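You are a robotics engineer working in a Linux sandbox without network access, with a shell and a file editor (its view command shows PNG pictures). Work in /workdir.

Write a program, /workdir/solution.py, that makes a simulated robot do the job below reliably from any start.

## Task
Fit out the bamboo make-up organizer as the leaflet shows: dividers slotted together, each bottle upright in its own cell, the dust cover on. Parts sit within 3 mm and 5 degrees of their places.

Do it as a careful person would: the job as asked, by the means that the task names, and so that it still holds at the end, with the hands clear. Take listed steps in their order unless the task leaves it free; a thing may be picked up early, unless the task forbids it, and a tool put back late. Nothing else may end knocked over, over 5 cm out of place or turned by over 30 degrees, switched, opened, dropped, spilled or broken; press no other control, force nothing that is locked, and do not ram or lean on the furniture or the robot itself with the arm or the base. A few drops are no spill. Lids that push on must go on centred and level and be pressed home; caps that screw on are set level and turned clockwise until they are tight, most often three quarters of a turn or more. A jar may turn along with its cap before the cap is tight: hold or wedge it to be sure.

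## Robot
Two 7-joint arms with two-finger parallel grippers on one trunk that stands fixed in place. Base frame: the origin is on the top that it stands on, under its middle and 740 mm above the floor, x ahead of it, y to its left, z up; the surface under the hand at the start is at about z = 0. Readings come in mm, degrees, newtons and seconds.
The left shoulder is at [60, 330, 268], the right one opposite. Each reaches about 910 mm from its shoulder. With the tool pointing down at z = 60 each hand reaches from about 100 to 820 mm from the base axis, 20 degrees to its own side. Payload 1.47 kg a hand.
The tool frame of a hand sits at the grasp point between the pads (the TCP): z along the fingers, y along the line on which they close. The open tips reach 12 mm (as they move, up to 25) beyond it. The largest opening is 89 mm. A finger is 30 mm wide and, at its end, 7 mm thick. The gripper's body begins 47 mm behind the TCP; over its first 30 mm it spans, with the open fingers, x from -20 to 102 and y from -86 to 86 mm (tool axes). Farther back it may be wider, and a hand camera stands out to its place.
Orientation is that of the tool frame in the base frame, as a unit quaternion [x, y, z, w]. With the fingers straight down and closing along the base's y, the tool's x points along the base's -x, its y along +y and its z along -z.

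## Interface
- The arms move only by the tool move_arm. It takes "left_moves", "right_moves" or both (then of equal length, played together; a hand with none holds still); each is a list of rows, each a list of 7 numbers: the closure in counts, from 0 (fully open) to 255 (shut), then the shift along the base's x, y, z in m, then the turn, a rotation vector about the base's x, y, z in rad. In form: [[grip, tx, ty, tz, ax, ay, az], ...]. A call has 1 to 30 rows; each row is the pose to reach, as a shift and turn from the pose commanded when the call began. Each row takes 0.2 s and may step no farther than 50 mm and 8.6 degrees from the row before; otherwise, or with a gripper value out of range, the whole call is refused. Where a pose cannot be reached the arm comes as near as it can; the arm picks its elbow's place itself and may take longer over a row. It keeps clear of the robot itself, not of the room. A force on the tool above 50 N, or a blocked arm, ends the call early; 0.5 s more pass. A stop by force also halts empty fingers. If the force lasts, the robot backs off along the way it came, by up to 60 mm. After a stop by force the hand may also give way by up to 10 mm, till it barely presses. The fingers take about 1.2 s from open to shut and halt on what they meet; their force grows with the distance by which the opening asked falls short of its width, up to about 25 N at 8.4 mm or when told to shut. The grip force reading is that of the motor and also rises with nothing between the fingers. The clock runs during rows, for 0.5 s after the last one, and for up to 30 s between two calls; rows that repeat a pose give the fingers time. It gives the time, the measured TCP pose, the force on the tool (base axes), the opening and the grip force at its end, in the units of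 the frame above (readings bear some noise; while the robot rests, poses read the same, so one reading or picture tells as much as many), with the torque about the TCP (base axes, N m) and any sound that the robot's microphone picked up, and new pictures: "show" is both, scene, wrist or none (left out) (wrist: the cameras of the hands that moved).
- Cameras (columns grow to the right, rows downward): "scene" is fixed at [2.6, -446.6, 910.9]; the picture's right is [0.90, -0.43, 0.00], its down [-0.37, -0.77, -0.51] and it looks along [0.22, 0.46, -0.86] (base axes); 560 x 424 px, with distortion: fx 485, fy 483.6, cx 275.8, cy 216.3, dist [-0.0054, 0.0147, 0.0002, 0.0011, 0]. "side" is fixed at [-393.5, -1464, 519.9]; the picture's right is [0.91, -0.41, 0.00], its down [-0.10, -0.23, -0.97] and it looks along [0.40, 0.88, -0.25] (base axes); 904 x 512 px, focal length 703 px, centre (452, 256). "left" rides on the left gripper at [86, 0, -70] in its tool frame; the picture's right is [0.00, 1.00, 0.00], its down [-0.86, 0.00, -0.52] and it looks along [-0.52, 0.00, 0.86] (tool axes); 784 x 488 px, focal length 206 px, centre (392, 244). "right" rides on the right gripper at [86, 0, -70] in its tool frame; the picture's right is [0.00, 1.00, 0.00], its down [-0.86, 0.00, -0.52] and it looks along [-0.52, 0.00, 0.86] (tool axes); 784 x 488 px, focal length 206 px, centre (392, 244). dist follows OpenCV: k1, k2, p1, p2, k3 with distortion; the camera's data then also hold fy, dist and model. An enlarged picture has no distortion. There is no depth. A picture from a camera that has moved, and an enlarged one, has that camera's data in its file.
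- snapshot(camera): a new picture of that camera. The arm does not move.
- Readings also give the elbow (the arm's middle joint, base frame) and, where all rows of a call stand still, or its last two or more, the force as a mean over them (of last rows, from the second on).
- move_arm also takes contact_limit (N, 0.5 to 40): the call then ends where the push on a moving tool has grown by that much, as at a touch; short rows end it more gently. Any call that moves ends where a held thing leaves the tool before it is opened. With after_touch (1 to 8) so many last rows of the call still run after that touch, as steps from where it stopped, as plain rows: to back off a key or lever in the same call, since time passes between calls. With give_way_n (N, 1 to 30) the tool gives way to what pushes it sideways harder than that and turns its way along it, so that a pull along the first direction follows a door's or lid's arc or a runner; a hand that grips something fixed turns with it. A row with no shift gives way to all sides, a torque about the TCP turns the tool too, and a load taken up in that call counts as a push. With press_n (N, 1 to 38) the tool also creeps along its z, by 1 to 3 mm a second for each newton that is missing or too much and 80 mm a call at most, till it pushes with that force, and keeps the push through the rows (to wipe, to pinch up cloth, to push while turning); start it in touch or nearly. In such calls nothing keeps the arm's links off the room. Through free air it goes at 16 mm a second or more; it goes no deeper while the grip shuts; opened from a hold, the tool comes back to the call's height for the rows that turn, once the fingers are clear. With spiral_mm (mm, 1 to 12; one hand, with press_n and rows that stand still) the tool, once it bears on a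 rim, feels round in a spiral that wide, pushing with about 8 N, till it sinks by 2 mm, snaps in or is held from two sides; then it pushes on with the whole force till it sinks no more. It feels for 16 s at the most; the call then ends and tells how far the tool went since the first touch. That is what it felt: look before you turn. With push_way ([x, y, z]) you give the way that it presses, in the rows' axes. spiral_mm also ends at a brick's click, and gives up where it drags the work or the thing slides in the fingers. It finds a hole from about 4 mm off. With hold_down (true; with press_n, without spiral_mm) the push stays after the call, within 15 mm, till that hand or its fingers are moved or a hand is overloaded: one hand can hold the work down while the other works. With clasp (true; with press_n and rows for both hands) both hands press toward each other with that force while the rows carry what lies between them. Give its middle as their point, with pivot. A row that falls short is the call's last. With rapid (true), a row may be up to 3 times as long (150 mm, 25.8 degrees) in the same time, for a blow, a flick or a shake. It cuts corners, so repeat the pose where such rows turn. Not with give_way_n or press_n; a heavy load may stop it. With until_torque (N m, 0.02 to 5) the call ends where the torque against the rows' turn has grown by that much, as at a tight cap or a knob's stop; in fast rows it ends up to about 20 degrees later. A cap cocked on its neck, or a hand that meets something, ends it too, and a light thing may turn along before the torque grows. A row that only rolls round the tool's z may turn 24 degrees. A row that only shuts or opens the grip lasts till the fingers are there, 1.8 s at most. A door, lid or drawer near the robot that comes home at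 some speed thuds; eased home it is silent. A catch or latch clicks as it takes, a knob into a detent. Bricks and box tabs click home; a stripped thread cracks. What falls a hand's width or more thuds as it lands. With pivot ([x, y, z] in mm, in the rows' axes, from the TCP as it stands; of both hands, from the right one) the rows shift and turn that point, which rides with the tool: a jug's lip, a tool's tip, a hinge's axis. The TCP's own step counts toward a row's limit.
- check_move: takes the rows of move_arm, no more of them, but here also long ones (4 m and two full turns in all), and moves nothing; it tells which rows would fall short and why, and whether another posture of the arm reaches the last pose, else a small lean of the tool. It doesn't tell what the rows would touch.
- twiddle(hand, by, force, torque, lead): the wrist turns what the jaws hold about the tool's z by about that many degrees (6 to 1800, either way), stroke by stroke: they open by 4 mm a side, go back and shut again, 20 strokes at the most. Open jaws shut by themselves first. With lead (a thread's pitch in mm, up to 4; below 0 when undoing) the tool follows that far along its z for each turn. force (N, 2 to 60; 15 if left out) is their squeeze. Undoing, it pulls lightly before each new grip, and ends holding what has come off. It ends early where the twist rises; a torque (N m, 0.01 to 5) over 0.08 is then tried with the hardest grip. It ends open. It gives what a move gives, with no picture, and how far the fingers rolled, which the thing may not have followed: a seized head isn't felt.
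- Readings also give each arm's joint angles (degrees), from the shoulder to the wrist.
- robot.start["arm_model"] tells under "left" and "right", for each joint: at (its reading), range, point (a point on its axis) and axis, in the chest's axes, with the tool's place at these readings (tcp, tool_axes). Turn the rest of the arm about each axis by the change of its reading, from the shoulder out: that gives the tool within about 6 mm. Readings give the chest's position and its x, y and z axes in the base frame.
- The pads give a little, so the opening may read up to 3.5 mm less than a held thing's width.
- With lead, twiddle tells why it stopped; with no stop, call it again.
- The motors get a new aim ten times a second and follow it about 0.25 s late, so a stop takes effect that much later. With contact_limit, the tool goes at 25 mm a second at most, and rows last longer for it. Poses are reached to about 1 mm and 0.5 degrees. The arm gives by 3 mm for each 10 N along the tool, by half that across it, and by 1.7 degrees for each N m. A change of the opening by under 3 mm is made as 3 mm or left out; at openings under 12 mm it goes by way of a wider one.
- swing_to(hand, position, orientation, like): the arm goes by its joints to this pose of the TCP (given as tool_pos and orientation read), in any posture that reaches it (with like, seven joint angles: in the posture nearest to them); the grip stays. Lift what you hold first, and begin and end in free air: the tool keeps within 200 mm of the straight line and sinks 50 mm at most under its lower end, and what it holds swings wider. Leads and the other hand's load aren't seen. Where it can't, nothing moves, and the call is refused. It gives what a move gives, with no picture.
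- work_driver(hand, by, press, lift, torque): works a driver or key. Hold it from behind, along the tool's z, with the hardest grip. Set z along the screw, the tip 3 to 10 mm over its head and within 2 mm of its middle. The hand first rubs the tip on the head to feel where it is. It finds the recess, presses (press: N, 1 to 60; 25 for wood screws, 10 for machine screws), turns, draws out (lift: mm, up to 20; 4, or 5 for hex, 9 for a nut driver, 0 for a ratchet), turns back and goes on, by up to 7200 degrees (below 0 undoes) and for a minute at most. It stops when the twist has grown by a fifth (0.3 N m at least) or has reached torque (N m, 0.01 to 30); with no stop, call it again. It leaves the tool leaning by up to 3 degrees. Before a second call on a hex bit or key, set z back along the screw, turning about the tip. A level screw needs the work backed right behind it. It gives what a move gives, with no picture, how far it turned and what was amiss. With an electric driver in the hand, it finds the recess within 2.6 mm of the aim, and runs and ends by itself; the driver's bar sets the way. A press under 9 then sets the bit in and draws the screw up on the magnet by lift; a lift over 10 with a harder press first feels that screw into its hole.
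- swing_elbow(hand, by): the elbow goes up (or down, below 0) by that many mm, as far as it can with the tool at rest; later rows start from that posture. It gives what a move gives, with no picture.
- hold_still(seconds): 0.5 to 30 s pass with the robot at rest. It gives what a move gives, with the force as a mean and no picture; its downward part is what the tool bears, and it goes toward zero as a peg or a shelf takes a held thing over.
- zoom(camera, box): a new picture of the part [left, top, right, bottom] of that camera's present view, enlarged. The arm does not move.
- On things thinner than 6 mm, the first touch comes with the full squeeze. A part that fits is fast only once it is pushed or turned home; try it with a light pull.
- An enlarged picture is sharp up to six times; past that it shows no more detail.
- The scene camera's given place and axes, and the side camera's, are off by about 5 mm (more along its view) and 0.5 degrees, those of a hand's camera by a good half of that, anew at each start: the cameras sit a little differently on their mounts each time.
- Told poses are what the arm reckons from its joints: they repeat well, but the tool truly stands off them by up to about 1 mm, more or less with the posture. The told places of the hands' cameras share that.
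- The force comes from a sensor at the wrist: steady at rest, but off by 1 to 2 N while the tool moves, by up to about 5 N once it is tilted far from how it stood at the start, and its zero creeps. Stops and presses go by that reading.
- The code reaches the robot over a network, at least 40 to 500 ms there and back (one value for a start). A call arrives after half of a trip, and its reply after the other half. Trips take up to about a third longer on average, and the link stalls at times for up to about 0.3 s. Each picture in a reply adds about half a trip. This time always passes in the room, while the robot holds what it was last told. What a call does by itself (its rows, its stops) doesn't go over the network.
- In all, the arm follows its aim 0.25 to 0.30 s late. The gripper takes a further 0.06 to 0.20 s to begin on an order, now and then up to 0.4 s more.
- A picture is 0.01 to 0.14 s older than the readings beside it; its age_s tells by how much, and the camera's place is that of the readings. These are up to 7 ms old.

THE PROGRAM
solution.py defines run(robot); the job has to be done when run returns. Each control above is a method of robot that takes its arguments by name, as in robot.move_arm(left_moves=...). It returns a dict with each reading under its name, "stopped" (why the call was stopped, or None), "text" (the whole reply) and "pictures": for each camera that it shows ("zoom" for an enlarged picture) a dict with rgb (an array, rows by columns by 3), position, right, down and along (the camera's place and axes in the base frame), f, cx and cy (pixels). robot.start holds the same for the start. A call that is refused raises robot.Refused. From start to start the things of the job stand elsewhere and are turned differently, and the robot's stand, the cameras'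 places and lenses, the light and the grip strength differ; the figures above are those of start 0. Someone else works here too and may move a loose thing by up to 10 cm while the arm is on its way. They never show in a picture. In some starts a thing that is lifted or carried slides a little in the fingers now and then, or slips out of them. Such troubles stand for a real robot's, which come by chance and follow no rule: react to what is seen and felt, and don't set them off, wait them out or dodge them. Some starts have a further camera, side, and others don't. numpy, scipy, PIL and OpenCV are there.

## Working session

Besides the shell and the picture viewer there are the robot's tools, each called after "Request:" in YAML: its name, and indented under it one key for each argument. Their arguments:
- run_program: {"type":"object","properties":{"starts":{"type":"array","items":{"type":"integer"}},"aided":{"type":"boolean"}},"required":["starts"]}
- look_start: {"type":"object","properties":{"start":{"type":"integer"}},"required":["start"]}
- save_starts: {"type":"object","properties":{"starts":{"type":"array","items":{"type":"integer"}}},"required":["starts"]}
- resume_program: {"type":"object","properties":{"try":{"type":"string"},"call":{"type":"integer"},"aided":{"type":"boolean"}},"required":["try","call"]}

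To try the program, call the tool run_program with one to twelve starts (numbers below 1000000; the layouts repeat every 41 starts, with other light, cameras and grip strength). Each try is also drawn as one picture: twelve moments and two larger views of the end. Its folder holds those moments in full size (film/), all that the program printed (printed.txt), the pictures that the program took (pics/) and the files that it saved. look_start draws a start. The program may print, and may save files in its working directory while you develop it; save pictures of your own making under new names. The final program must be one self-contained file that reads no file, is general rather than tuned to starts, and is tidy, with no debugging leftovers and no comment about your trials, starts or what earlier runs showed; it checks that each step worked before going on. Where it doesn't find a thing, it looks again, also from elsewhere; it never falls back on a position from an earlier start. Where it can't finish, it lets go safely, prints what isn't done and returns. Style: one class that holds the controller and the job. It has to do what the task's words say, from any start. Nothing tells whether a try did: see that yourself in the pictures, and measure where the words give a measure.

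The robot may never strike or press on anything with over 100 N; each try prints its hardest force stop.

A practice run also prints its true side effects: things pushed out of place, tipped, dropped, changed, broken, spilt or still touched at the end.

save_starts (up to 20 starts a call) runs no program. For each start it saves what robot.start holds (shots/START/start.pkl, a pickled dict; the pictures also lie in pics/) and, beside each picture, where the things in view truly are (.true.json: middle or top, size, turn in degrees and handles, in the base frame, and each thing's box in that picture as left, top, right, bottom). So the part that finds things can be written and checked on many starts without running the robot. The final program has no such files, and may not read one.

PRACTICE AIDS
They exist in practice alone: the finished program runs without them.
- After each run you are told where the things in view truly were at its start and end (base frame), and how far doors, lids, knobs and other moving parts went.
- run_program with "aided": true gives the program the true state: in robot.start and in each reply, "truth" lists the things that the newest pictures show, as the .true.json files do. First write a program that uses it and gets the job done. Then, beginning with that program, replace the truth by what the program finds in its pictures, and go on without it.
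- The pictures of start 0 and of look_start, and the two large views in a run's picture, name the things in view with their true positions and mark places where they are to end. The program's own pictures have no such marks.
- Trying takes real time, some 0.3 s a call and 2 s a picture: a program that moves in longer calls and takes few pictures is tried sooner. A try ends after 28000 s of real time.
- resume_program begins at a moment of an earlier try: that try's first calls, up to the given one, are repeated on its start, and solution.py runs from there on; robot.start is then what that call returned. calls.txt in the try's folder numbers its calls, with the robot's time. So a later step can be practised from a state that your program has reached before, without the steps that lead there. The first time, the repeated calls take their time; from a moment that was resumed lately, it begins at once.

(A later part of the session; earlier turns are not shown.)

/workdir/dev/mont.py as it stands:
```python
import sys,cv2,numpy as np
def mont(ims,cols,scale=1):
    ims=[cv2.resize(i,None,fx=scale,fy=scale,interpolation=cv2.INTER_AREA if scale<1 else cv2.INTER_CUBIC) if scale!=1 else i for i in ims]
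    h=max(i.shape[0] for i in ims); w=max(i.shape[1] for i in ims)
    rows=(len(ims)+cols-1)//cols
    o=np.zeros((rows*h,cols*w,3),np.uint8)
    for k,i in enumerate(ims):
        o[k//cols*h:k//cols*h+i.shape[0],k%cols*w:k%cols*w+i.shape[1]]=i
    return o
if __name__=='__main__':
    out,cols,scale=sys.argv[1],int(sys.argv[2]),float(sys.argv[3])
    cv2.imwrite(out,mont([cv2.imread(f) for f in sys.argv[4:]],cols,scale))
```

View /tmp/m1.png

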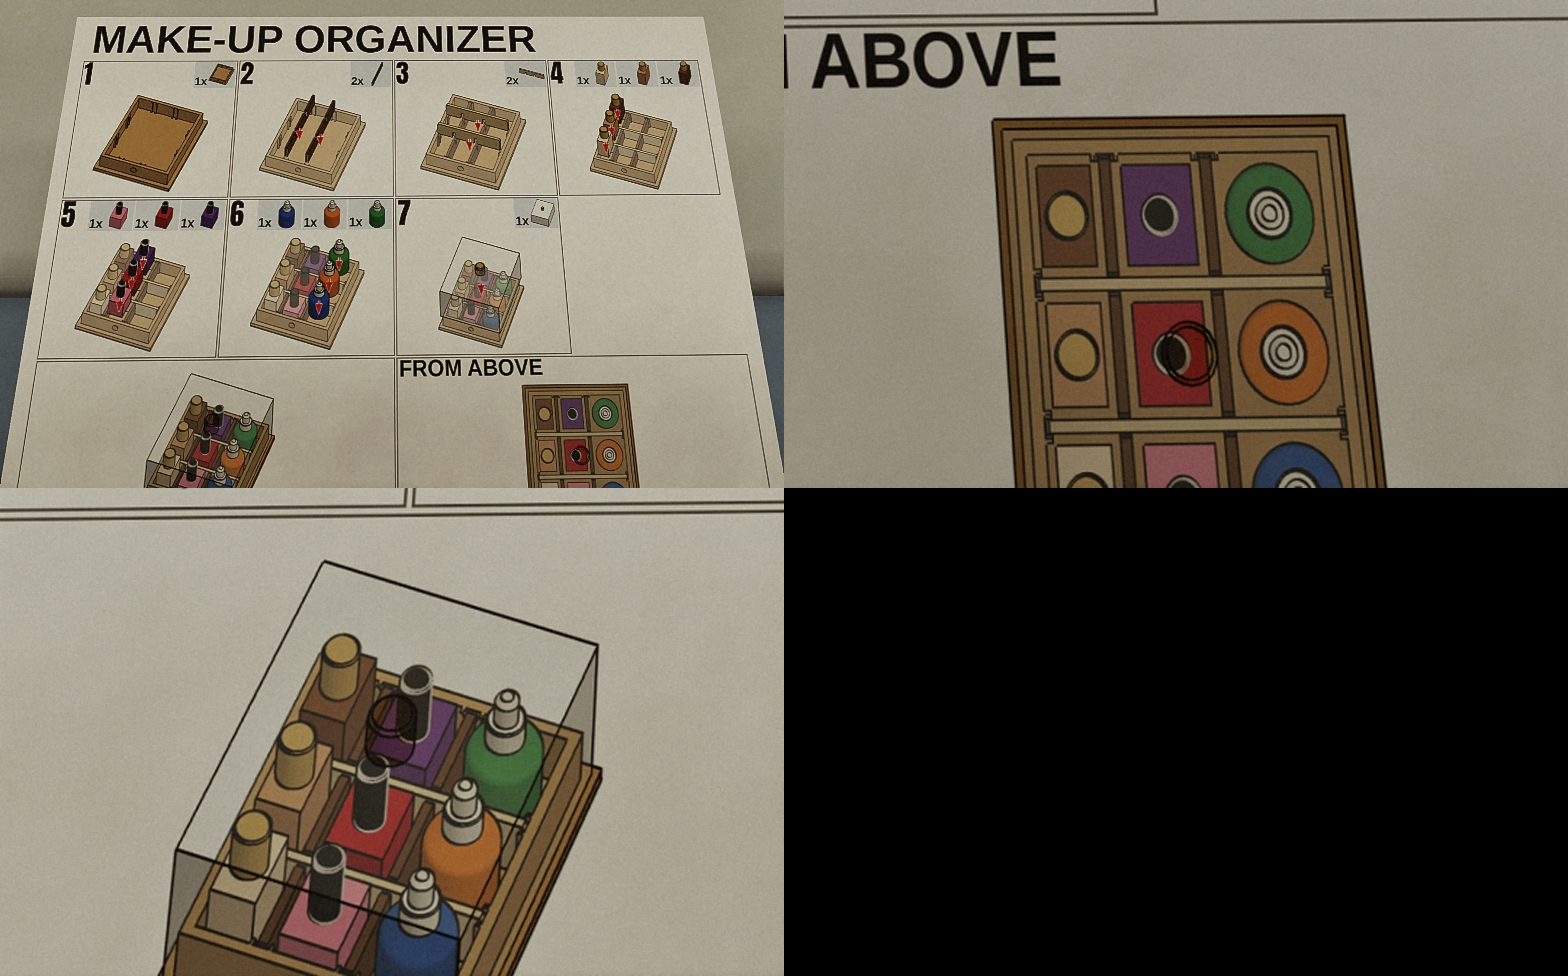

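View /tmp/m2.png

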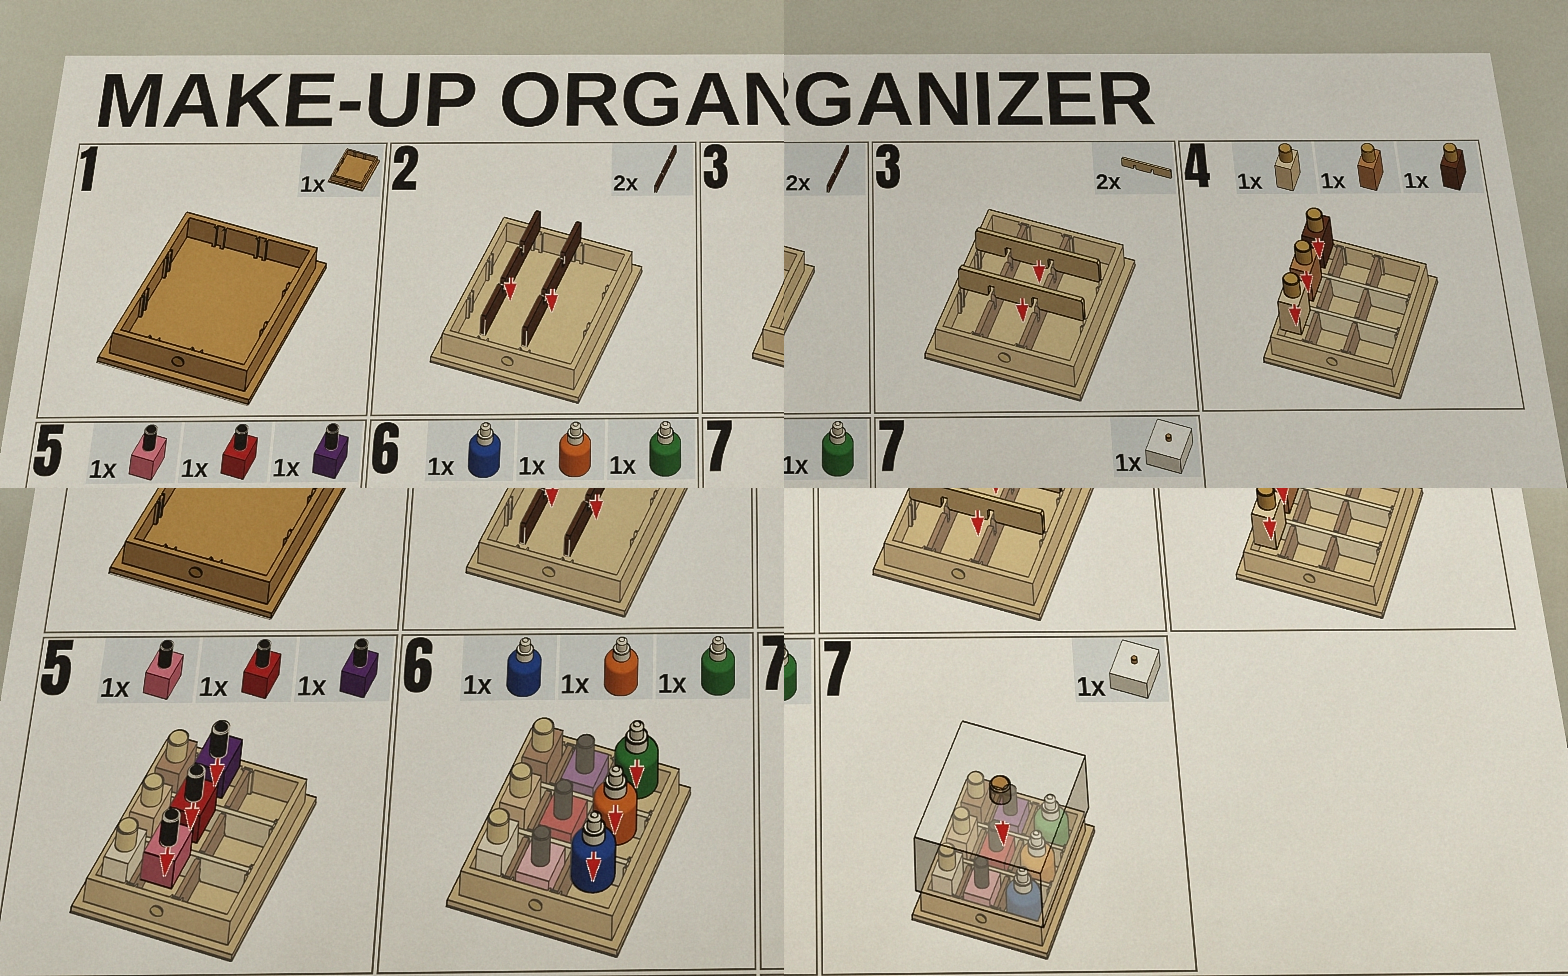

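```bash
cd /workdir; cat > solution.py <<'E'
import numpy as np, cv2, pickle
from scipy.spatial.transform import Rotation as Rot
def run(robot):
    s=robot.start
    print(s['left_tool_pos'],s['right_tool_pos'])
    p0=np.array(s['right_tool_pos'])
    tgt=np.array([400,-40,330.])
    rv=np.array([0,-np.radians(30),0])
    rows=[[0,*((tgt-p0)*k/8/1000),*(rv*k/8)] for k in range(1,9)]
    lrows=[[0,0,0.25*k/8,0,0,0,0] for k in range(1,9)]
    r=robot.move_arm(right_moves=rows,left_moves=lrows,show='wrist')
    robot.zoom(camera='right',box=[270,110,514,262])
E
python3 - <<'E'
import pickle,numpy as np
for i in range(40):
    s=pickle.load(open(f'/workdir/shots/{i}/start.pkl','rb'))
    print(i,s['left_tool_pos'],s['right_tool_pos'],s['left_orientation'],s['right_orientation'],s['left_joint angles'],s['right_joint angles'])
E
```

```text
0 [382.0, 86.3, 337.7] [407.4, -276.7, 280.1] [0.0, 1.0, 0.0, -0.001] [0.0, 1.0, 0.0, 0.0] [37.3, -14.5, -0.2, 114.0, 0.0, 80.5, -142.9] [83.4, -51.1, -52.7, 129.1, -38.3, 88.3, -134.7]
1 [360.0, 152.3, 350.7] [437.3, -151.6, 293.7] [0.002, 1.0, 0.0, 0.001] [0.0, 1.0, 0.0, 0.0] [53.3, -26.5, -17.3, 120.8, -7.7, 84.7, -141.7] [83.2, -19.9, -50.2, 118.2, -15.7, 75.4, -141.2]
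2 [489.2, 429.7, 267.9] [383.9, -77.2, 307.0] [0.0, 1.0, 0.0, 0.001] [0.0, 1.0, 0.001, 0.001] [-84.6, -17.9, 64.3, 117.4, 17.0, 71.3, 153.0] [42.5, -13.3, -4.0, 117.9, -0.9, 75.3, -141.2]
3 [385.8, 67.0, 336.8] [490.6, -319.2, 262.2] [0.0, 1.0, 0.0, 0.0] [0.0, 1.0, -0.001, 0.0] [46.4, -11.8, -6.6, 111.5, -1.4, 80.2, -139.9] [77.4, -25.1, -65.9, 119.5, -23.9, 72.8, -158.9]
4 [453.4, 93.5, 266.5] [434.1, -329.7, 265.8] [0.0, 1.0, 0.0, 0.0] [0.0, 1.0, 0.0, 0.0] [27.5, -3.4, 3.4, 114.4, 0.2, 68.9, -149.2] [49.5, -27.7, -41.8, 129.8, -19.0, 72.5, -163.0]
5 [389.6, 37.0, 289.2] [387.6, -366.9, 299.7] [0.0, 1.0, 0.0, 0.0] [0.0, 1.0, 0.0, 0.0] [32.5, -7.3, 8.6, 114.8, 1.2, 72.5, -139.3] [-55.4, -38.7, 36.5, 131.4, 22.0, 82.0, 151.4]
6 [411.7, 483.3, 252.9] [461.6, -36.3, 242.3] [0.001, 1.0, -0.001, 0.0] [0.0, 1.0, 0.0, 0.0] [-44.1, -18.4, 18.4, 130.5, 6.3, 67.2, 150.9] [20.2, 5.0, 16.6, 108.9, -1.6, 66.3, -142.6]
7 [388.5, 48.4, 323.3] [405.2, -346.6, 263.3] [0.0, 1.0, 0.0, 0.001] [-0.001, 1.0, 0.001, -0.002] [32.5, -9.2, 7.5, 111.1, 1.1, 78.0, -140.4] [-53.7, -35.4, 41.2, 134.3, 23.3, 75.3, 155.3]
8 [372.1, 121.5, 305.1] [425.6, -181.9, 290.9] [0.0, 1.0, 0.0, -0.001] [0.0, 1.0, 0.0, 0.0] [60.6, -22.1, -22.4, 124.2, -8.5, 76.5, -138.4] [81.6, -27.2, -49.2, 122.4, -20.9, 77.0, -139.4]
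9 [375.2, 271.2, 310.6] [448.5, -114.5, 267.4] [0.0, 1.0, 0.0, 0.001] [0.0, 1.0, 0.0, 0.0] [33.4, -33.0, -17.3, 131.8, -9.5, 80.0, -159.6] [32.2, -6.2, -3.0, 117.2, -0.3, 68.9, -150.7]
10 [371.2, 123.7, 315.0] [378.2, -266.8, 293.5] [0.001, 1.0, 0.0, 0.0] [0.0, 1.0, -0.001, 0.001] [61.1, -22.6, -22.7, 123.0, -8.8, 78.1, -138.3] [71.5, -46.2, -42.8, 132.4, -29.5, 85.7, -138.7]
11 [388.3, 53.6, 286.4] [351.1, -301.4, 326.2] [0.0, 1.0, 0.001, 0.0] [0.0, 1.0, -0.001, 0.0] [32.5, -9.6, 7.1, 117.5, 1.1, 72.0, -140.9] [69.2, -53.8, -38.5, 130.7, -30.4, 95.5, -139.2]
12 [422.1, 327.5, 279.0] [440.0, -142.8, 252.0] [0.0, 1.0, 0.0, 0.0] [0.0, 1.0, 0.0, -0.001] [76.1, -49.2, -54.5, 127.7, -38.0, 87.1, -144.0] [72.5, -13.3, -42.8, 123.1, -9.8, 67.1, -145.6]
13 [375.9, 108.3, 345.8] [398.3, -235.9, 334.4] [0.0, 1.0, 0.001, -0.001] [0.001, 1.0, 0.0, 0.0] [44.2, -18.0, -7.6, 115.7, -2.4, 82.2, -142.7] [76.6, -38.6, -43.2, 122.0, -25.3, 88.4, -138.9]
14 [416.7, 201.8, 319.2] [380.3, -91.9, 344.7] [-0.001, 1.0, 0.0, 0.0] [0.001, 1.0, 0.001, -0.001] [84.6, -34.3, -49.2, 120.2, -25.4, 84.4, -136.3] [45.9, -15.5, -7.9, 113.6, -2.0, 81.8, -141.4]
15 [462.6, -8.9, 326.8] [404.5, -396.5, 341.4] [0.0, 1.0, 0.0, 0.0] [0.001, 1.0, 0.001, -0.001] [25.3, 9.8, 16.6, 89.2, -2.8, 81.4, -137.9] [-60.9, -33.0, 36.6, 121.3, 19.0, 86.5, 149.9]
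16 [371.5, 124.3, 317.6] [386.1, -254.7, 288.7] [0.0, 1.0, 0.0, 0.0] [0.0, 1.0, 0.0, 0.0] [61.0, -22.6, -22.7, 122.6, -8.7, 78.6, -138.4] [73.2, -43.7, -44.1, 131.7, -29.0, 83.6, -138.4]
17 [367.9, 134.6, 308.8] [429.3, -172.7, 301.0] [0.0, 1.0, 0.0, 0.0] [0.0, 1.0, 0.0, 0.0] [61.3, -24.6, -23.6, 125.4, -9.8, 77.6, -138.2] [82.3, -25.0, -49.2, 119.8, -19.1, 77.9, -139.9]
18 [345.2, 186.0, 339.0] [436.3, -153.2, 269.5] [0.0, 1.0, 0.0, 0.0] [0.0, 1.0, -0.001, 0.0] [52.5, -33.1, -18.6, 127.0, -10.1, 84.8, -142.3] [83.3, -19.8, -51.3, 122.0, -16.3, 71.5, -141.1]
19 [385.6, 68.7, 315.3] [341.3, -192.1, 342.3] [0.0, 1.0, 0.0, 0.0] [0.0, 1.0, 0.0, 0.0] [39.9, -12.0, -1.0, 115.3, -0.2, 76.7, -141.0] [61.8, -36.5, -25.0, 126.9, -14.5, 87.1, -137.9]
20 [361.6, 288.7, 350.3] [462.9, -10.0, 274.0] [0.0, 1.0, 0.0, 0.0] [0.0, 1.0, 0.0, 0.0] [68.4, -48.0, -37.2, 125.3, -26.8, 95.5, -141.3] [25.4, 7.4, 13.9, 100.7, -1.9, 72.1, -140.2]
21 [404.3, 225.6, 315.5] [383.4, -78.0, 300.9] [0.0, 1.0, 0.0, 0.001] [-0.001, 1.0, 0.001, 0.001] [82.7, -40.3, -47.6, 123.6, -28.6, 86.6, -135.3] [42.2, -13.5, -3.8, 119.1, -0.9, 74.3, -141.3]
22 [388.1, -53.5, 298.7] [398.4, -516.0, 350.5] [-0.001, 1.0, 0.0, 0.0] [-0.002, 1.0, -0.002, -0.003] [38.1, 5.1, 11.9, 99.4, -1.1, 75.7, -129.7] [-67.7, -21.3, 31.5, 114.4, 10.7, 84.3, 140.7]
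23 [400.2, 232.3, 297.8] [531.8, -55.2, 268.7] [0.0, 1.0, 0.0, 0.001] [0.001, 1.0, 0.0, 0.001] [81.4, -42.1, -47.9, 127.2, -30.1, 84.7, -135.0] [-1.2, 16.3, 36.5, 93.2, -10.0, 73.8, -142.9]
24 [461.6, 24.9, 283.7] [363.8, -390.9, 343.4] [0.001, 1.0, 0.0, 0.0] [0.001, 1.0, 0.001, 0.0] [23.9, 5.2, 14.0, 101.7, -1.3, 73.2, -141.9] [-52.4, -38.8, 28.0, 127.0, 17.2, 88.5, 149.7]
25 [390.0, 31.8, 276.7] [390.1, -485.5, 339.4] [0.001, 1.0, 0.0, 0.001] [0.0, 1.0, 0.001, -0.001] [31.2, -6.4, 10.4, 115.9, 1.2, 70.4, -138.9] [-62.9, -26.0, 29.4, 119.9, 12.6, 83.4, 142.5]
26 [460.0, 50.2, 257.8] [417.4, -439.2, 255.4] [0.0, 1.0, 0.0, 0.0] [0.0, 1.0, 0.0, 0.0] [26.4, 2.5, 8.8, 109.1, -0.4, 68.4, -144.7] [-62.9, -26.1, 39.6, 131.4, 17.4, 70.2, 147.6]
27 [416.5, 434.5, 251.4] [461.3, 30.2, 339.8] [0.001, 1.0, 0.0, -0.001] [0.0, 1.0, 0.0, 0.001] [-30.1, -20.2, 12.3, 132.8, 4.5, 67.1, 159.5] [36.3, 12.5, 6.6, 83.1, -1.5, 84.3, -137.1]
28 [388.4, 48.5, 310.8] [405.2, -223.6, 287.3] [0.001, 1.0, 0.001, 0.0] [0.001, 1.0, 0.0, 0.001] [40.3, -9.1, 0.3, 113.1, 0.0, 76.0, -139.5] [78.0, -37.3, -47.1, 128.1, -26.8, 80.4, -137.7]
29 [452.9, 224.9, 280.5] [423.4, -186.7, 293.6] [0.0, 1.0, 0.0, 0.0] [0.0, 1.0, 0.0, 0.0] [75.7, -24.1, -51.8, 121.9, -19.4, 74.4, -148.2] [81.2, -28.4, -48.8, 122.7, -21.5, 77.8, -139.2]
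30 [462.5, -11.1, 310.7] [406.9, -480.8, 255.0] [-0.001, 1.0, 0.0, 0.0] [0.0, 1.0, 0.0, 0.0] [25.2, 10.0, 16.8, 91.6, -2.9, 78.9, -137.6] [-67.0, -24.2, 37.9, 130.8, 15.6, 69.4, 142.7]
31 [385.7, 66.9, 287.2] [458.3, -352.3, 259.8] [0.0, 1.0, 0.0, 0.0] [0.0, 1.0, 0.0, 0.0] [46.1, -11.6, -6.6, 119.4, -1.4, 72.1, -139.9] [71.5, -36.5, -60.6, 125.0, -32.1, 77.2, -155.6]
32 [368.6, 280.2, 335.7] [389.5, -44.1, 276.9] [-0.001, 1.0, 0.0, 0.0] [-0.001, 1.0, 0.0, 0.001] [79.5, -53.4, -42.3, 126.0, -33.0, 97.4, -133.7] [36.1, -8.0, 4.5, 117.6, 0.6, 70.3, -139.7]
33 [391.2, 31.9, 315.7] [420.2, -420.6, 242.2] [-0.001, 1.0, 0.0, 0.001] [0.0, 1.0, 0.0, 0.0] [37.0, -6.7, 4.7, 109.8, 0.5, 76.8, -138.3] [-61.1, -26.5, 41.0, 133.5, 18.4, 68.2, 149.8]
34 [434.3, 161.4, 270.5] [364.4, -143.7, 337.9] [-0.003, 1.0, -0.001, 0.0] [0.001, 1.0, 0.0, 0.0] [39.4, -13.2, -13.8, 123.4, -3.3, 69.4, -152.6] [60.1, -26.0, -22.4, 121.7, -9.7, 82.7, -138.9]
35 [376.4, 108.1, 335.0] [339.2, -195.8, 347.4] [0.001, 1.0, 0.0, 0.0] [0.0, 1.0, -0.001, -0.001] [60.6, -19.5, -21.2, 117.6, -7.0, 80.8, -138.4] [62.6, -37.2, -25.3, 126.3, -15.0, 88.4, -137.5]
36 [462.7, 9.0, 310.2] [486.9, -449.0, 297.8] [0.0, 1.0, 0.0, 0.0] [0.001, 1.0, 0.0, 0.0] [26.4, 7.1, 13.2, 95.1, -1.7, 78.0, -140.2] [-59.2, -9.2, 40.5, 112.9, 6.2, 74.3, 159.3]
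37 [405.6, 223.2, 313.2] [387.3, -57.3, 337.3] [0.0, 1.0, 0.0, 0.0] [0.0, 1.0, 0.0, 0.0] [77.2, -36.2, -45.0, 124.0, -24.9, 83.9, -138.9] [35.5, -10.2, 3.9, 110.0, 0.7, 80.3, -140.8]
38 [459.5, 55.9, 220.3] [352.2, -300.2, 330.0] [0.0, 1.0, 0.0, 0.0] [0.0, 1.0, 0.0, 0.0] [23.0, 3.3, 11.7, 114.4, -0.8, 62.3, -145.0] [69.8, -53.7, -38.5, 129.9, -30.3, 96.0, -138.9]
39 [393.4, 291.1, 313.0] [380.6, -90.3, 306.7] [0.001, 1.0, -0.001, -0.001] [0.0, 1.0, -0.001, -0.001] [65.2, -41.7, -41.8, 127.8, -26.2, 86.3, -146.7] [46.2, -15.4, -8.2, 119.7, -2.3, 75.6, -141.2]
```

Request:
run_program:
  starts: [1,2,6,17,22,26]

```text
start 1: the program ran to its end; ended at 3 s after 2 calls; force stops 0; side effects: none; picture: runs/005_start1/film.png
truly, at the start (base frame, mm): bamboo organizer middle [223.0, 43.0, 19.0], turned -93.0 degrees; long brown divider middle [207.0, 240.0, 23.0], turned -95.0 degrees; short cream divider middle [286.0, 232.0, 23.0], turned -95.0 degrees; long brown divider middle [247.0, 236.0, 23.0], turned -95.0 degrees; short cream divider middle [326.0, 229.0, 23.0], turned -95.0 degrees; brown foundation bottle middle [380.0, -375.0, 37.0], turned -112.0 degrees; beige foundation bottle middle [186.0, -188.0, 37.0], turned 136.0 degrees; cream foundation bottle middle [512.0, -252.0, 37.0], turned 28.0 degrees; purple nail lacquer bottle middle [291.0, -297.0, 35.0], turned -98.0 degrees; red nail lacquer bottle middle [484.0, -40.0, 35.0], turned 89.0 degrees; pink nail lacquer bottle middle [325.0, -180.0, 35.0], turned 92.0 degrees; green serum bottle middle [341.0, -108.0, 39.0], turned 73.0 degrees; orange serum bottle middle [399.0, -8.0, 39.0], turned -95.0 degrees; blue serum bottle middle [396.0, -213.0, 39.0], turned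 77.0 degrees; clear dust cover middle [573.0, 305.0, 55.0], turned 77.0 degrees; organizer leaflet middle [691.0, -103.0, 133.0], turned -87.0 degrees
truly, at the end (base frame, mm): bamboo organizer middle [223.0, 43.0, 19.0], turned -93.0 degrees; long brown divider middle [207.0, 240.0, 23.0], turned -95.0 degrees; short cream divider middle [286.0, 232.0, 23.0], turned -95.0 degrees; long brown divider middle [247.0, 236.0, 23.0], turned -95.0 degrees; short cream divider middle [326.0, 229.0, 23.0], turned -95.0 degrees; brown foundation bottle middle [380.0, -375.0, 37.0], turned -112.0 degrees; beige foundation bottle middle [186.0, -188.0, 37.0], turned 136.0 degrees; cream foundation bottle middle [512.0, -252.0, 37.0], turned 28.0 degrees; purple nail lacquer bottle middle [291.0, -297.0, 35.0], turned -98.0 degrees; red nail lacquer bottle middle [484.0, -40.0, 35.0], turned 89.0 degrees; pink nail lacquer bottle middle [325.0, -180.0, 35.0], turned 92.0 degrees; green serum bottle middle [341.0, -108.0, 39.0], turned 73.0 degrees; orange serum bottle middle [399.0, -8.0, 39.0], turned -95.0 degrees; blue serum bottle middle [396.0, -213.0, 39.0], turned 77.0 degrees; clear dust cover middle [573.0, 305.0, 55.0], turned 77.0 degrees; organizer leaflet middle [691.0, -103.0, 133.0], turned -87.0 degrees
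[360.0, 152.3, 350.7] [437.3, -151.6, 293.7]

start 2: the program ran to its end; ended at 3 s after 2 calls; force stops 0; side effects: none; picture: runs/005_start2/film.png
truly, at the start (base frame, mm): bamboo organizer middle [218.0, 112.0, 19.0], turned 141.0 degrees; long brown divider middle [346.0, 336.0, 23.0], turned -63.0 degrees; short cream divider middle [418.0, 372.0, 23.0], turned -63.0 degrees; long brown divider middle [382.0, 354.0, 23.0], turned -63.0 degrees; short cream divider middle [454.0, 390.0, 23.0], turned -63.0 degrees; brown foundation bottle middle [471.0, -199.0, 37.0], turned -137.0 degrees; beige foundation bottle middle [494.0, -35.0, 37.0], turned -37.0 degrees; cream foundation bottle middle [162.0, -187.0, 37.0], turned -75.0 degrees; purple nail lacquer bottle middle [303.0, -201.0, 35.0], turned 28.0 degrees; red nail lacquer bottle middle [413.0, 118.0, 35.0], turned -31.0 degrees; pink nail lacquer bottle middle [501.0, -294.0, 35.0], turned 63.0 degrees; green serum bottle middle [383.0, -7.0, 39.0], turned 16.0 degrees; orange serum bottle middle [230.0, -74.0, 39.0], turned 62.0 degrees; blue serum bottle middle [384.0, -140.0, 39.0], turned 4.0 degrees; clear dust cover middle [627.0, 404.0, 55.0], turned -119.0 degrees; divider holder middle [400.0, 363.0, 9.0], turned -63.0 degrees
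truly, at the end (base frame, mm): bamboo organizer middle [218.0, 112.0, 19.0], turned 141.0 degrees; long brown divider middle [346.0, 336.0, 23.0], turned -63.0 degrees; short cream divider middle [418.0, 372.0, 23.0], turned -63.0 degrees; long brown divider middle [382.0, 354.0, 23.0], turned -63.0 degrees; short cream divider middle [454.0, 390.0, 23.0], turned -63.0 degrees; brown foundation bottle middle [471.0, -199.0, 37.0], turned -137.0 degrees; beige foundation bottle middle [494.0, -35.0, 37.0], turned -37.0 degrees; cream foundation bottle middle [162.0, -187.0, 37.0], turned -75.0 degrees; purple nail lacquer bottle middle [303.0, -201.0, 35.0], turned 28.0 degrees; red nail lacquer bottle middle [413.0, 118.0, 35.0], turned -31.0 degrees; pink nail lacquer bottle middle [501.0, -294.0, 35.0], turned 63.0 degrees; green serum bottle middle [383.0, -7.0, 39.0], turned 16.0 degrees; orange serum bottle middle [230.0, -74.0, 39.0], turned 62.0 degrees; blue serum bottle middle [384.0, -140.0, 39.0], turned 4.0 degrees; clear dust cover middle [627.0, 404.0, 55.0], turned -119.0 degrees; organizer leaflet middle [647.0, -70.0, 133.0], turned -90.0 degrees
[489.2, 429.7, 267.9] [383.9, -77.2, 307.0]

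start 6: the program ran to its end; ended at 3 s after 2 calls; force stops 0; side effects: none; picture: runs/005_start6/film.png
truly, at the start (base frame, mm): bamboo organizer middle [252.0, 180.0, 19.0], turned -99.0 degrees; long brown divider middle [177.0, 441.0, 23.0], turned -116.0 degrees; short cream divider middle [249.0, 406.0, 23.0], turned -116.0 degrees; long brown divider middle [213.0, 423.0, 23.0], turned -116.0 degrees; short cream divider middle [285.0, 389.0, 23.0], turned -116.0 degrees; brown foundation bottle middle [296.0, -117.0, 37.0], turned -145.0 degrees; beige foundation bottle middle [195.0, -179.0, 37.0], turned 15.0 degrees; cream foundation bottle middle [423.0, -18.0, 37.0], turned 77.0 degrees; purple nail lacquer bottle middle [512.0, -133.0, 35.0], turned 39.0 degrees; red nail lacquer bottle middle [414.0, 78.0, 35.0], turned 150.0 degrees; pink nail lacquer bottle middle [490.0, 23.0, 35.0], turned -56.0 degrees; green serum bottle middle [400.0, -170.0, 39.0], turned 23.0 degrees; orange serum bottle middle [280.0, 30.0, 39.0], turned 134.0 degrees; blue serum bottle middle [82.0, 104.0, 39.0], turned -135.0 degrees; clear dust cover middle [491.0, 408.0, 55.0], turned 96.0 degrees; organizer leaflet middle [671.0, 96.0, 133.0], turned -91.0 degrees
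truly, at the end (base frame, mm): bamboo organizer middle [252.0, 180.0, 19.0], turned -99.0 degrees; long brown divider middle [177.0, 441.0, 23.0], turned -116.0 degrees; short cream divider middle [249.0, 406.0, 23.0], turned -116.0 degrees; long brown divider middle [213.0, 423.0, 23.0], turned -116.0 degrees; short cream divider middle [285.0, 389.0, 23.0], turned -116.0 degrees; brown foundation bottle middle [296.0, -117.0, 37.0], turned -145.0 degrees; beige foundation bottle middle [195.0, -179.0, 37.0], turned 15.0 degrees; cream foundation bottle middle [423.0, -18.0, 37.0], turned 77.0 degrees; purple nail lacquer bottle middle [512.0, -133.0, 35.0], turned 39.0 degrees; red nail lacquer bottle middle [414.0, 78.0, 35.0], turned 150.0 degrees; pink nail lacquer bottle middle [490.0, 23.0, 35.0], turned -56.0 degrees; green serum bottle middle [400.0, -170.0, 39.0], turned 23.0 degrees; orange serum bottle middle [280.0, 30.0, 39.0], turned 134.0 degrees; blue serum bottle middle [82.0, 104.0, 39.0], turned -135.0 degrees; clear dust cover middle [491.0, 408.0, 55.0], turned 96.0 degrees; organizer leaflet middle [671.0, 96.0, 133.0], turned -91.0 degrees
[411.7, 483.3, 252.9] [461.6, -36.3, 242.3]

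start 17: the program ran to its end; ended at 4 s after 2 calls; force stops 0; side effects: none; picture: runs/005_start17/film.png
truly, at the start (base frame, mm): bamboo organizer middle [352.0, 127.0, 19.0], turned 104.0 degrees; long brown divider middle [260.0, 374.0, 23.0], turned -85.0 degrees; short cream divider middle [340.0, 381.0, 23.0], turned -85.0 degrees; long brown divider middle [300.0, 378.0, 23.0], turned -85.0 degrees; short cream divider middle [380.0, 385.0, 23.0], turned -85.0 degrees; brown foundation bottle middle [205.0, 12.0, 37.0], turned -12.0 degrees; beige foundation bottle middle [268.0, -73.0, 37.0], turned 81.0 degrees; cream foundation bottle middle [140.0, 179.0, 37.0], turned -106.0 degrees; purple nail lacquer bottle middle [357.0, -100.0, 35.0], turned -111.0 degrees; red nail lacquer bottle middle [300.0, -194.0, 35.0], turned -42.0 degrees; pink nail lacquer bottle middle [471.0, -86.0, 35.0], turned -27.0 degrees; green serum bottle middle [168.0, -150.0, 39.0], turned 85.0 degrees; orange serum bottle middle [321.0, -278.0, 39.0], turned 116.0 degrees; blue serum bottle middle [385.0, -290.0, 39.0], turned 171.0 degrees; clear dust cover middle [550.0, 456.0, 55.0], turned 54.0 degrees; organizer leaflet middle [656.0, 102.0, 133.0], turned -96.0 degrees
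truly, at the end (base frame, mm): bamboo organizer middle [352.0, 127.0, 19.0], turned 104.0 degrees; long brown divider middle [260.0, 374.0, 23.0], turned -85.0 degrees; short cream divider middle [340.0, 381.0, 23.0], turned -85.0 degrees; long brown divider middle [300.0, 378.0, 23.0], turned -85.0 degrees; short cream divider middle [380.0, 385.0, 23.0], turned -85.0 degrees; brown foundation bottle middle [205.0, 12.0, 37.0], turned -12.0 degrees; beige foundation bottle middle [268.0, -73.0, 37.0], turned 81.0 degrees; cream foundation bottle middle [140.0, 179.0, 37.0], turned -106.0 degrees; purple nail lacquer bottle middle [357.0, -100.0, 35.0], turned -111.0 degrees; red nail lacquer bottle middle [300.0, -194.0, 35.0], turned -42.0 degrees; pink nail lacquer bottle middle [471.0, -86.0, 35.0], turned -27.0 degrees; green serum bottle middle [168.0, -150.0, 39.0], turned 85.0 degrees; orange serum bottle middle [321.0, -278.0, 39.0], turned 116.0 degrees; blue serum bottle middle [385.0, -290.0, 39.0], turned 171.0 degrees; clear dust cover middle [550.0, 456.0, 55.0], turned 54.0 degrees; divider holder middle [320.0, 379.0, 9.0], turned -85.0 degrees
[367.9, 134.6, 308.8] [429.3, -172.7, 301.0]

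start 22: the program crashed; ended at 0 s after 1 calls; force stops 0; side effects: none; picture: runs/005_start22/film.png
truly, at the start (base frame, mm): bamboo organizer middle [361.0, -145.0, 19.0], turned 47.0 degrees; long brown divider middle [65.0, -147.0, 23.0], turned -48.0 degrees; short cream divider middle [125.0, -93.0, 23.0], turned -48.0 degrees; long brown divider middle [95.0, -120.0, 23.0], turned -48.0 degrees; short cream divider middle [154.0, -66.0, 23.0], turned -48.0 degrees; brown foundation bottle middle [452.0, -310.0, 37.0], turned -137.0 degrees; beige foundation bottle middle [535.0, -290.0, 37.0], turned 73.0 degrees; cream foundation bottle middle [500.0, -64.0, 37.0], turned 132.0 degrees; purple nail lacquer bottle middle [209.0, -334.0, 35.0], turned -95.0 degrees; red nail lacquer bottle middle [501.0, -535.0, 35.0], turned 112.0 degrees; pink nail lacquer bottle middle [393.0, -461.0, 35.0], turned 44.0 degrees; green serum bottle middle [441.0, 10.0, 39.0], turned -150.0 degrees; orange serum bottle middle [581.0, -479.0, 39.0], turned 48.0 degrees; blue serum bottle middle [508.0, -211.0, 39.0], turned 127.0 degrees; clear dust cover middle [332.0, 171.0, 55.0], turned 114.0 degrees; organizer leaflet middle [658.0, 26.0, 133.0], turned -47.0 degrees
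truly, at the end (base frame, mm): bamboo organizer middle [361.0, -145.0, 19.0], turned 47.0 degrees; long brown divider middle [65.0, -147.0, 23.0], turned -48.0 degrees; short cream divider middle [125.0, -93.0, 23.0], turned -48.0 degrees; long brown divider middle [95.0, -120.0, 23.0], turned -48.0 degrees; short cream divider middle [154.0, -66.0, 23.0], turned -48.0 degrees; brown foundation bottle middle [452.0, -310.0, 37.0], turned -137.0 degrees; beige foundation bottle middle [535.0, -290.0, 37.0], turned 73.0 degrees; cream foundation bottle middle [500.0, -64.0, 37.0], turned 132.0 degrees; purple nail lacquer bottle middle [209.0, -334.0, 35.0], turned -95.0 degrees; red nail lacquer bottle middle [501.0, -535.0, 35.0], turned 112.0 degrees; pink nail lacquer bottle middle [393.0, -461.0, 35.0], turned 44.0 degrees; green serum bottle middle [441.0, 10.0, 39.0], turned -150.0 degrees; orange serum bottle middle [581.0, -479.0, 39.0], turned 48.0 degrees; blue serum bottle middle [508.0, -211.0, 39.0], turned 127.0 degrees; clear dust cover middle [332.0, 171.0, 55.0], turned 114.0 degrees; organizer leaflet middle [658.0, 26.0, 133.0], turned -47.0 degrees
[388.1, -53.5, 298.7] [398.4, -516.0, 350.5]
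Traceback (most recent call last):
  File "solution.py", line 11, in run
    r=robot.move_arm(right_moves=rows,left_moves=lrows,show='wrist')
Refused: row 1 steps farther than a row can; nothing moved

start 26: the program crashed; ended at 0 s after 1 calls; force stops 0; side effects: none; picture: runs/005_start26/film.png
truly, at the start (base frame, mm): bamboo organizer middle [177.0, -11.0, 19.0], turned -13.0 degrees; long brown divider middle [152.0, 206.0, 23.0], turned -81.0 degrees; short cream divider middle [231.0, 218.0, 23.0], turned -81.0 degrees; long brown divider middle [191.0, 212.0, 23.0], turned -81.0 degrees; short cream divider middle [270.0, 225.0, 23.0], turned -81.0 degrees; brown foundation bottle middle [63.0, -238.0, 37.0], turned -170.0 degrees; beige foundation bottle middle [186.0, -198.0, 37.0], turned 48.0 degrees; cream foundation bottle middle [153.0, -286.0, 37.0], turned 25.0 degrees; purple nail lacquer bottle middle [220.0, -344.0, 35.0], turned 15.0 degrees; red nail lacquer bottle middle [254.0, -189.0, 35.0], turned -87.0 degrees; pink nail lacquer bottle middle [369.0, 27.0, 35.0], turned 162.0 degrees; green serum bottle middle [-34.0, -119.0, 39.0], turned 45.0 degrees; orange serum bottle middle [94.0, -172.0, 39.0], turned 68.0 degrees; blue serum bottle middle [366.0, -113.0, 39.0], turned 56.0 degrees; clear dust cover middle [446.0, 289.0, 55.0], turned 54.0 degrees; organizer leaflet middle [537.0, -60.0, 133.0], turned -89.0 degrees
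truly, at the end (base frame, mm): bamboo organizer middle [177.0, -11.0, 19.0], turned -13.0 degrees; long brown divider middle [152.0, 206.0, 23.0], turned -81.0 degrees; short cream divider middle [231.0, 218.0, 23.0], turned -81.0 degrees; long brown divider middle [191.0, 212.0, 23.0], turned -81.0 degrees; short cream divider middle [270.0, 225.0, 23.0], turned -81.0 degrees; brown foundation bottle middle [63.0, -238.0, 37.0], turned -170.0 degrees; beige foundation bottle middle [186.0, -198.0, 37.0], turned 48.0 degrees; cream foundation bottle middle [153.0, -286.0, 37.0], turned 25.0 degrees; purple nail lacquer bottle middle [220.0, -344.0, 35.0], turned 15.0 degrees; red nail lacquer bottle middle [254.0, -189.0, 35.0], turned -87.0 degrees; pink nail lacquer bottle middle [369.0, 27.0, 35.0], turned 162.0 degrees; green serum bottle middle [-34.0, -119.0, 39.0], turned 45.0 degrees; orange serum bottle middle [94.0, -172.0, 39.0], turned 68.0 degrees; blue serum bottle middle [366.0, -113.0, 39.0], turned 56.0 degrees; clear dust cover middle [446.0, 289.0, 55.0], turned 54.0 degrees; organizer leaflet middle [537.0, -60.0, 133.0], turned -89.0 degrees
[460.0, 50.2, 257.8] [417.4, -439.2, 255.4]
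Traceback (most recent call last):
  File "solution.py", line 11, in run
    r=robot.move_arm(right_moves=rows,left_moves=lrows,show='wrist')
Refused: row 1 steps farther than a row can; nothing moved
```

```bash
cd /workdir; python3 - <<'E'
import cv2,sys,glob
sys.path.insert(0,'dev')
from mont import mont
ims=[cv2.rotate(cv2.imread(f),cv2.ROTATE_180) for f in sorted(glob.glob('runs/005_*/pics/*zoom.png'))]
ims+=[cv2.imread(f'shots/{i}/pics/000_scene.png') for i in (22,26)]
cv2.imwrite('/tmp/m1.png',mont(ims,2))
E
```

```text
(no output)
```

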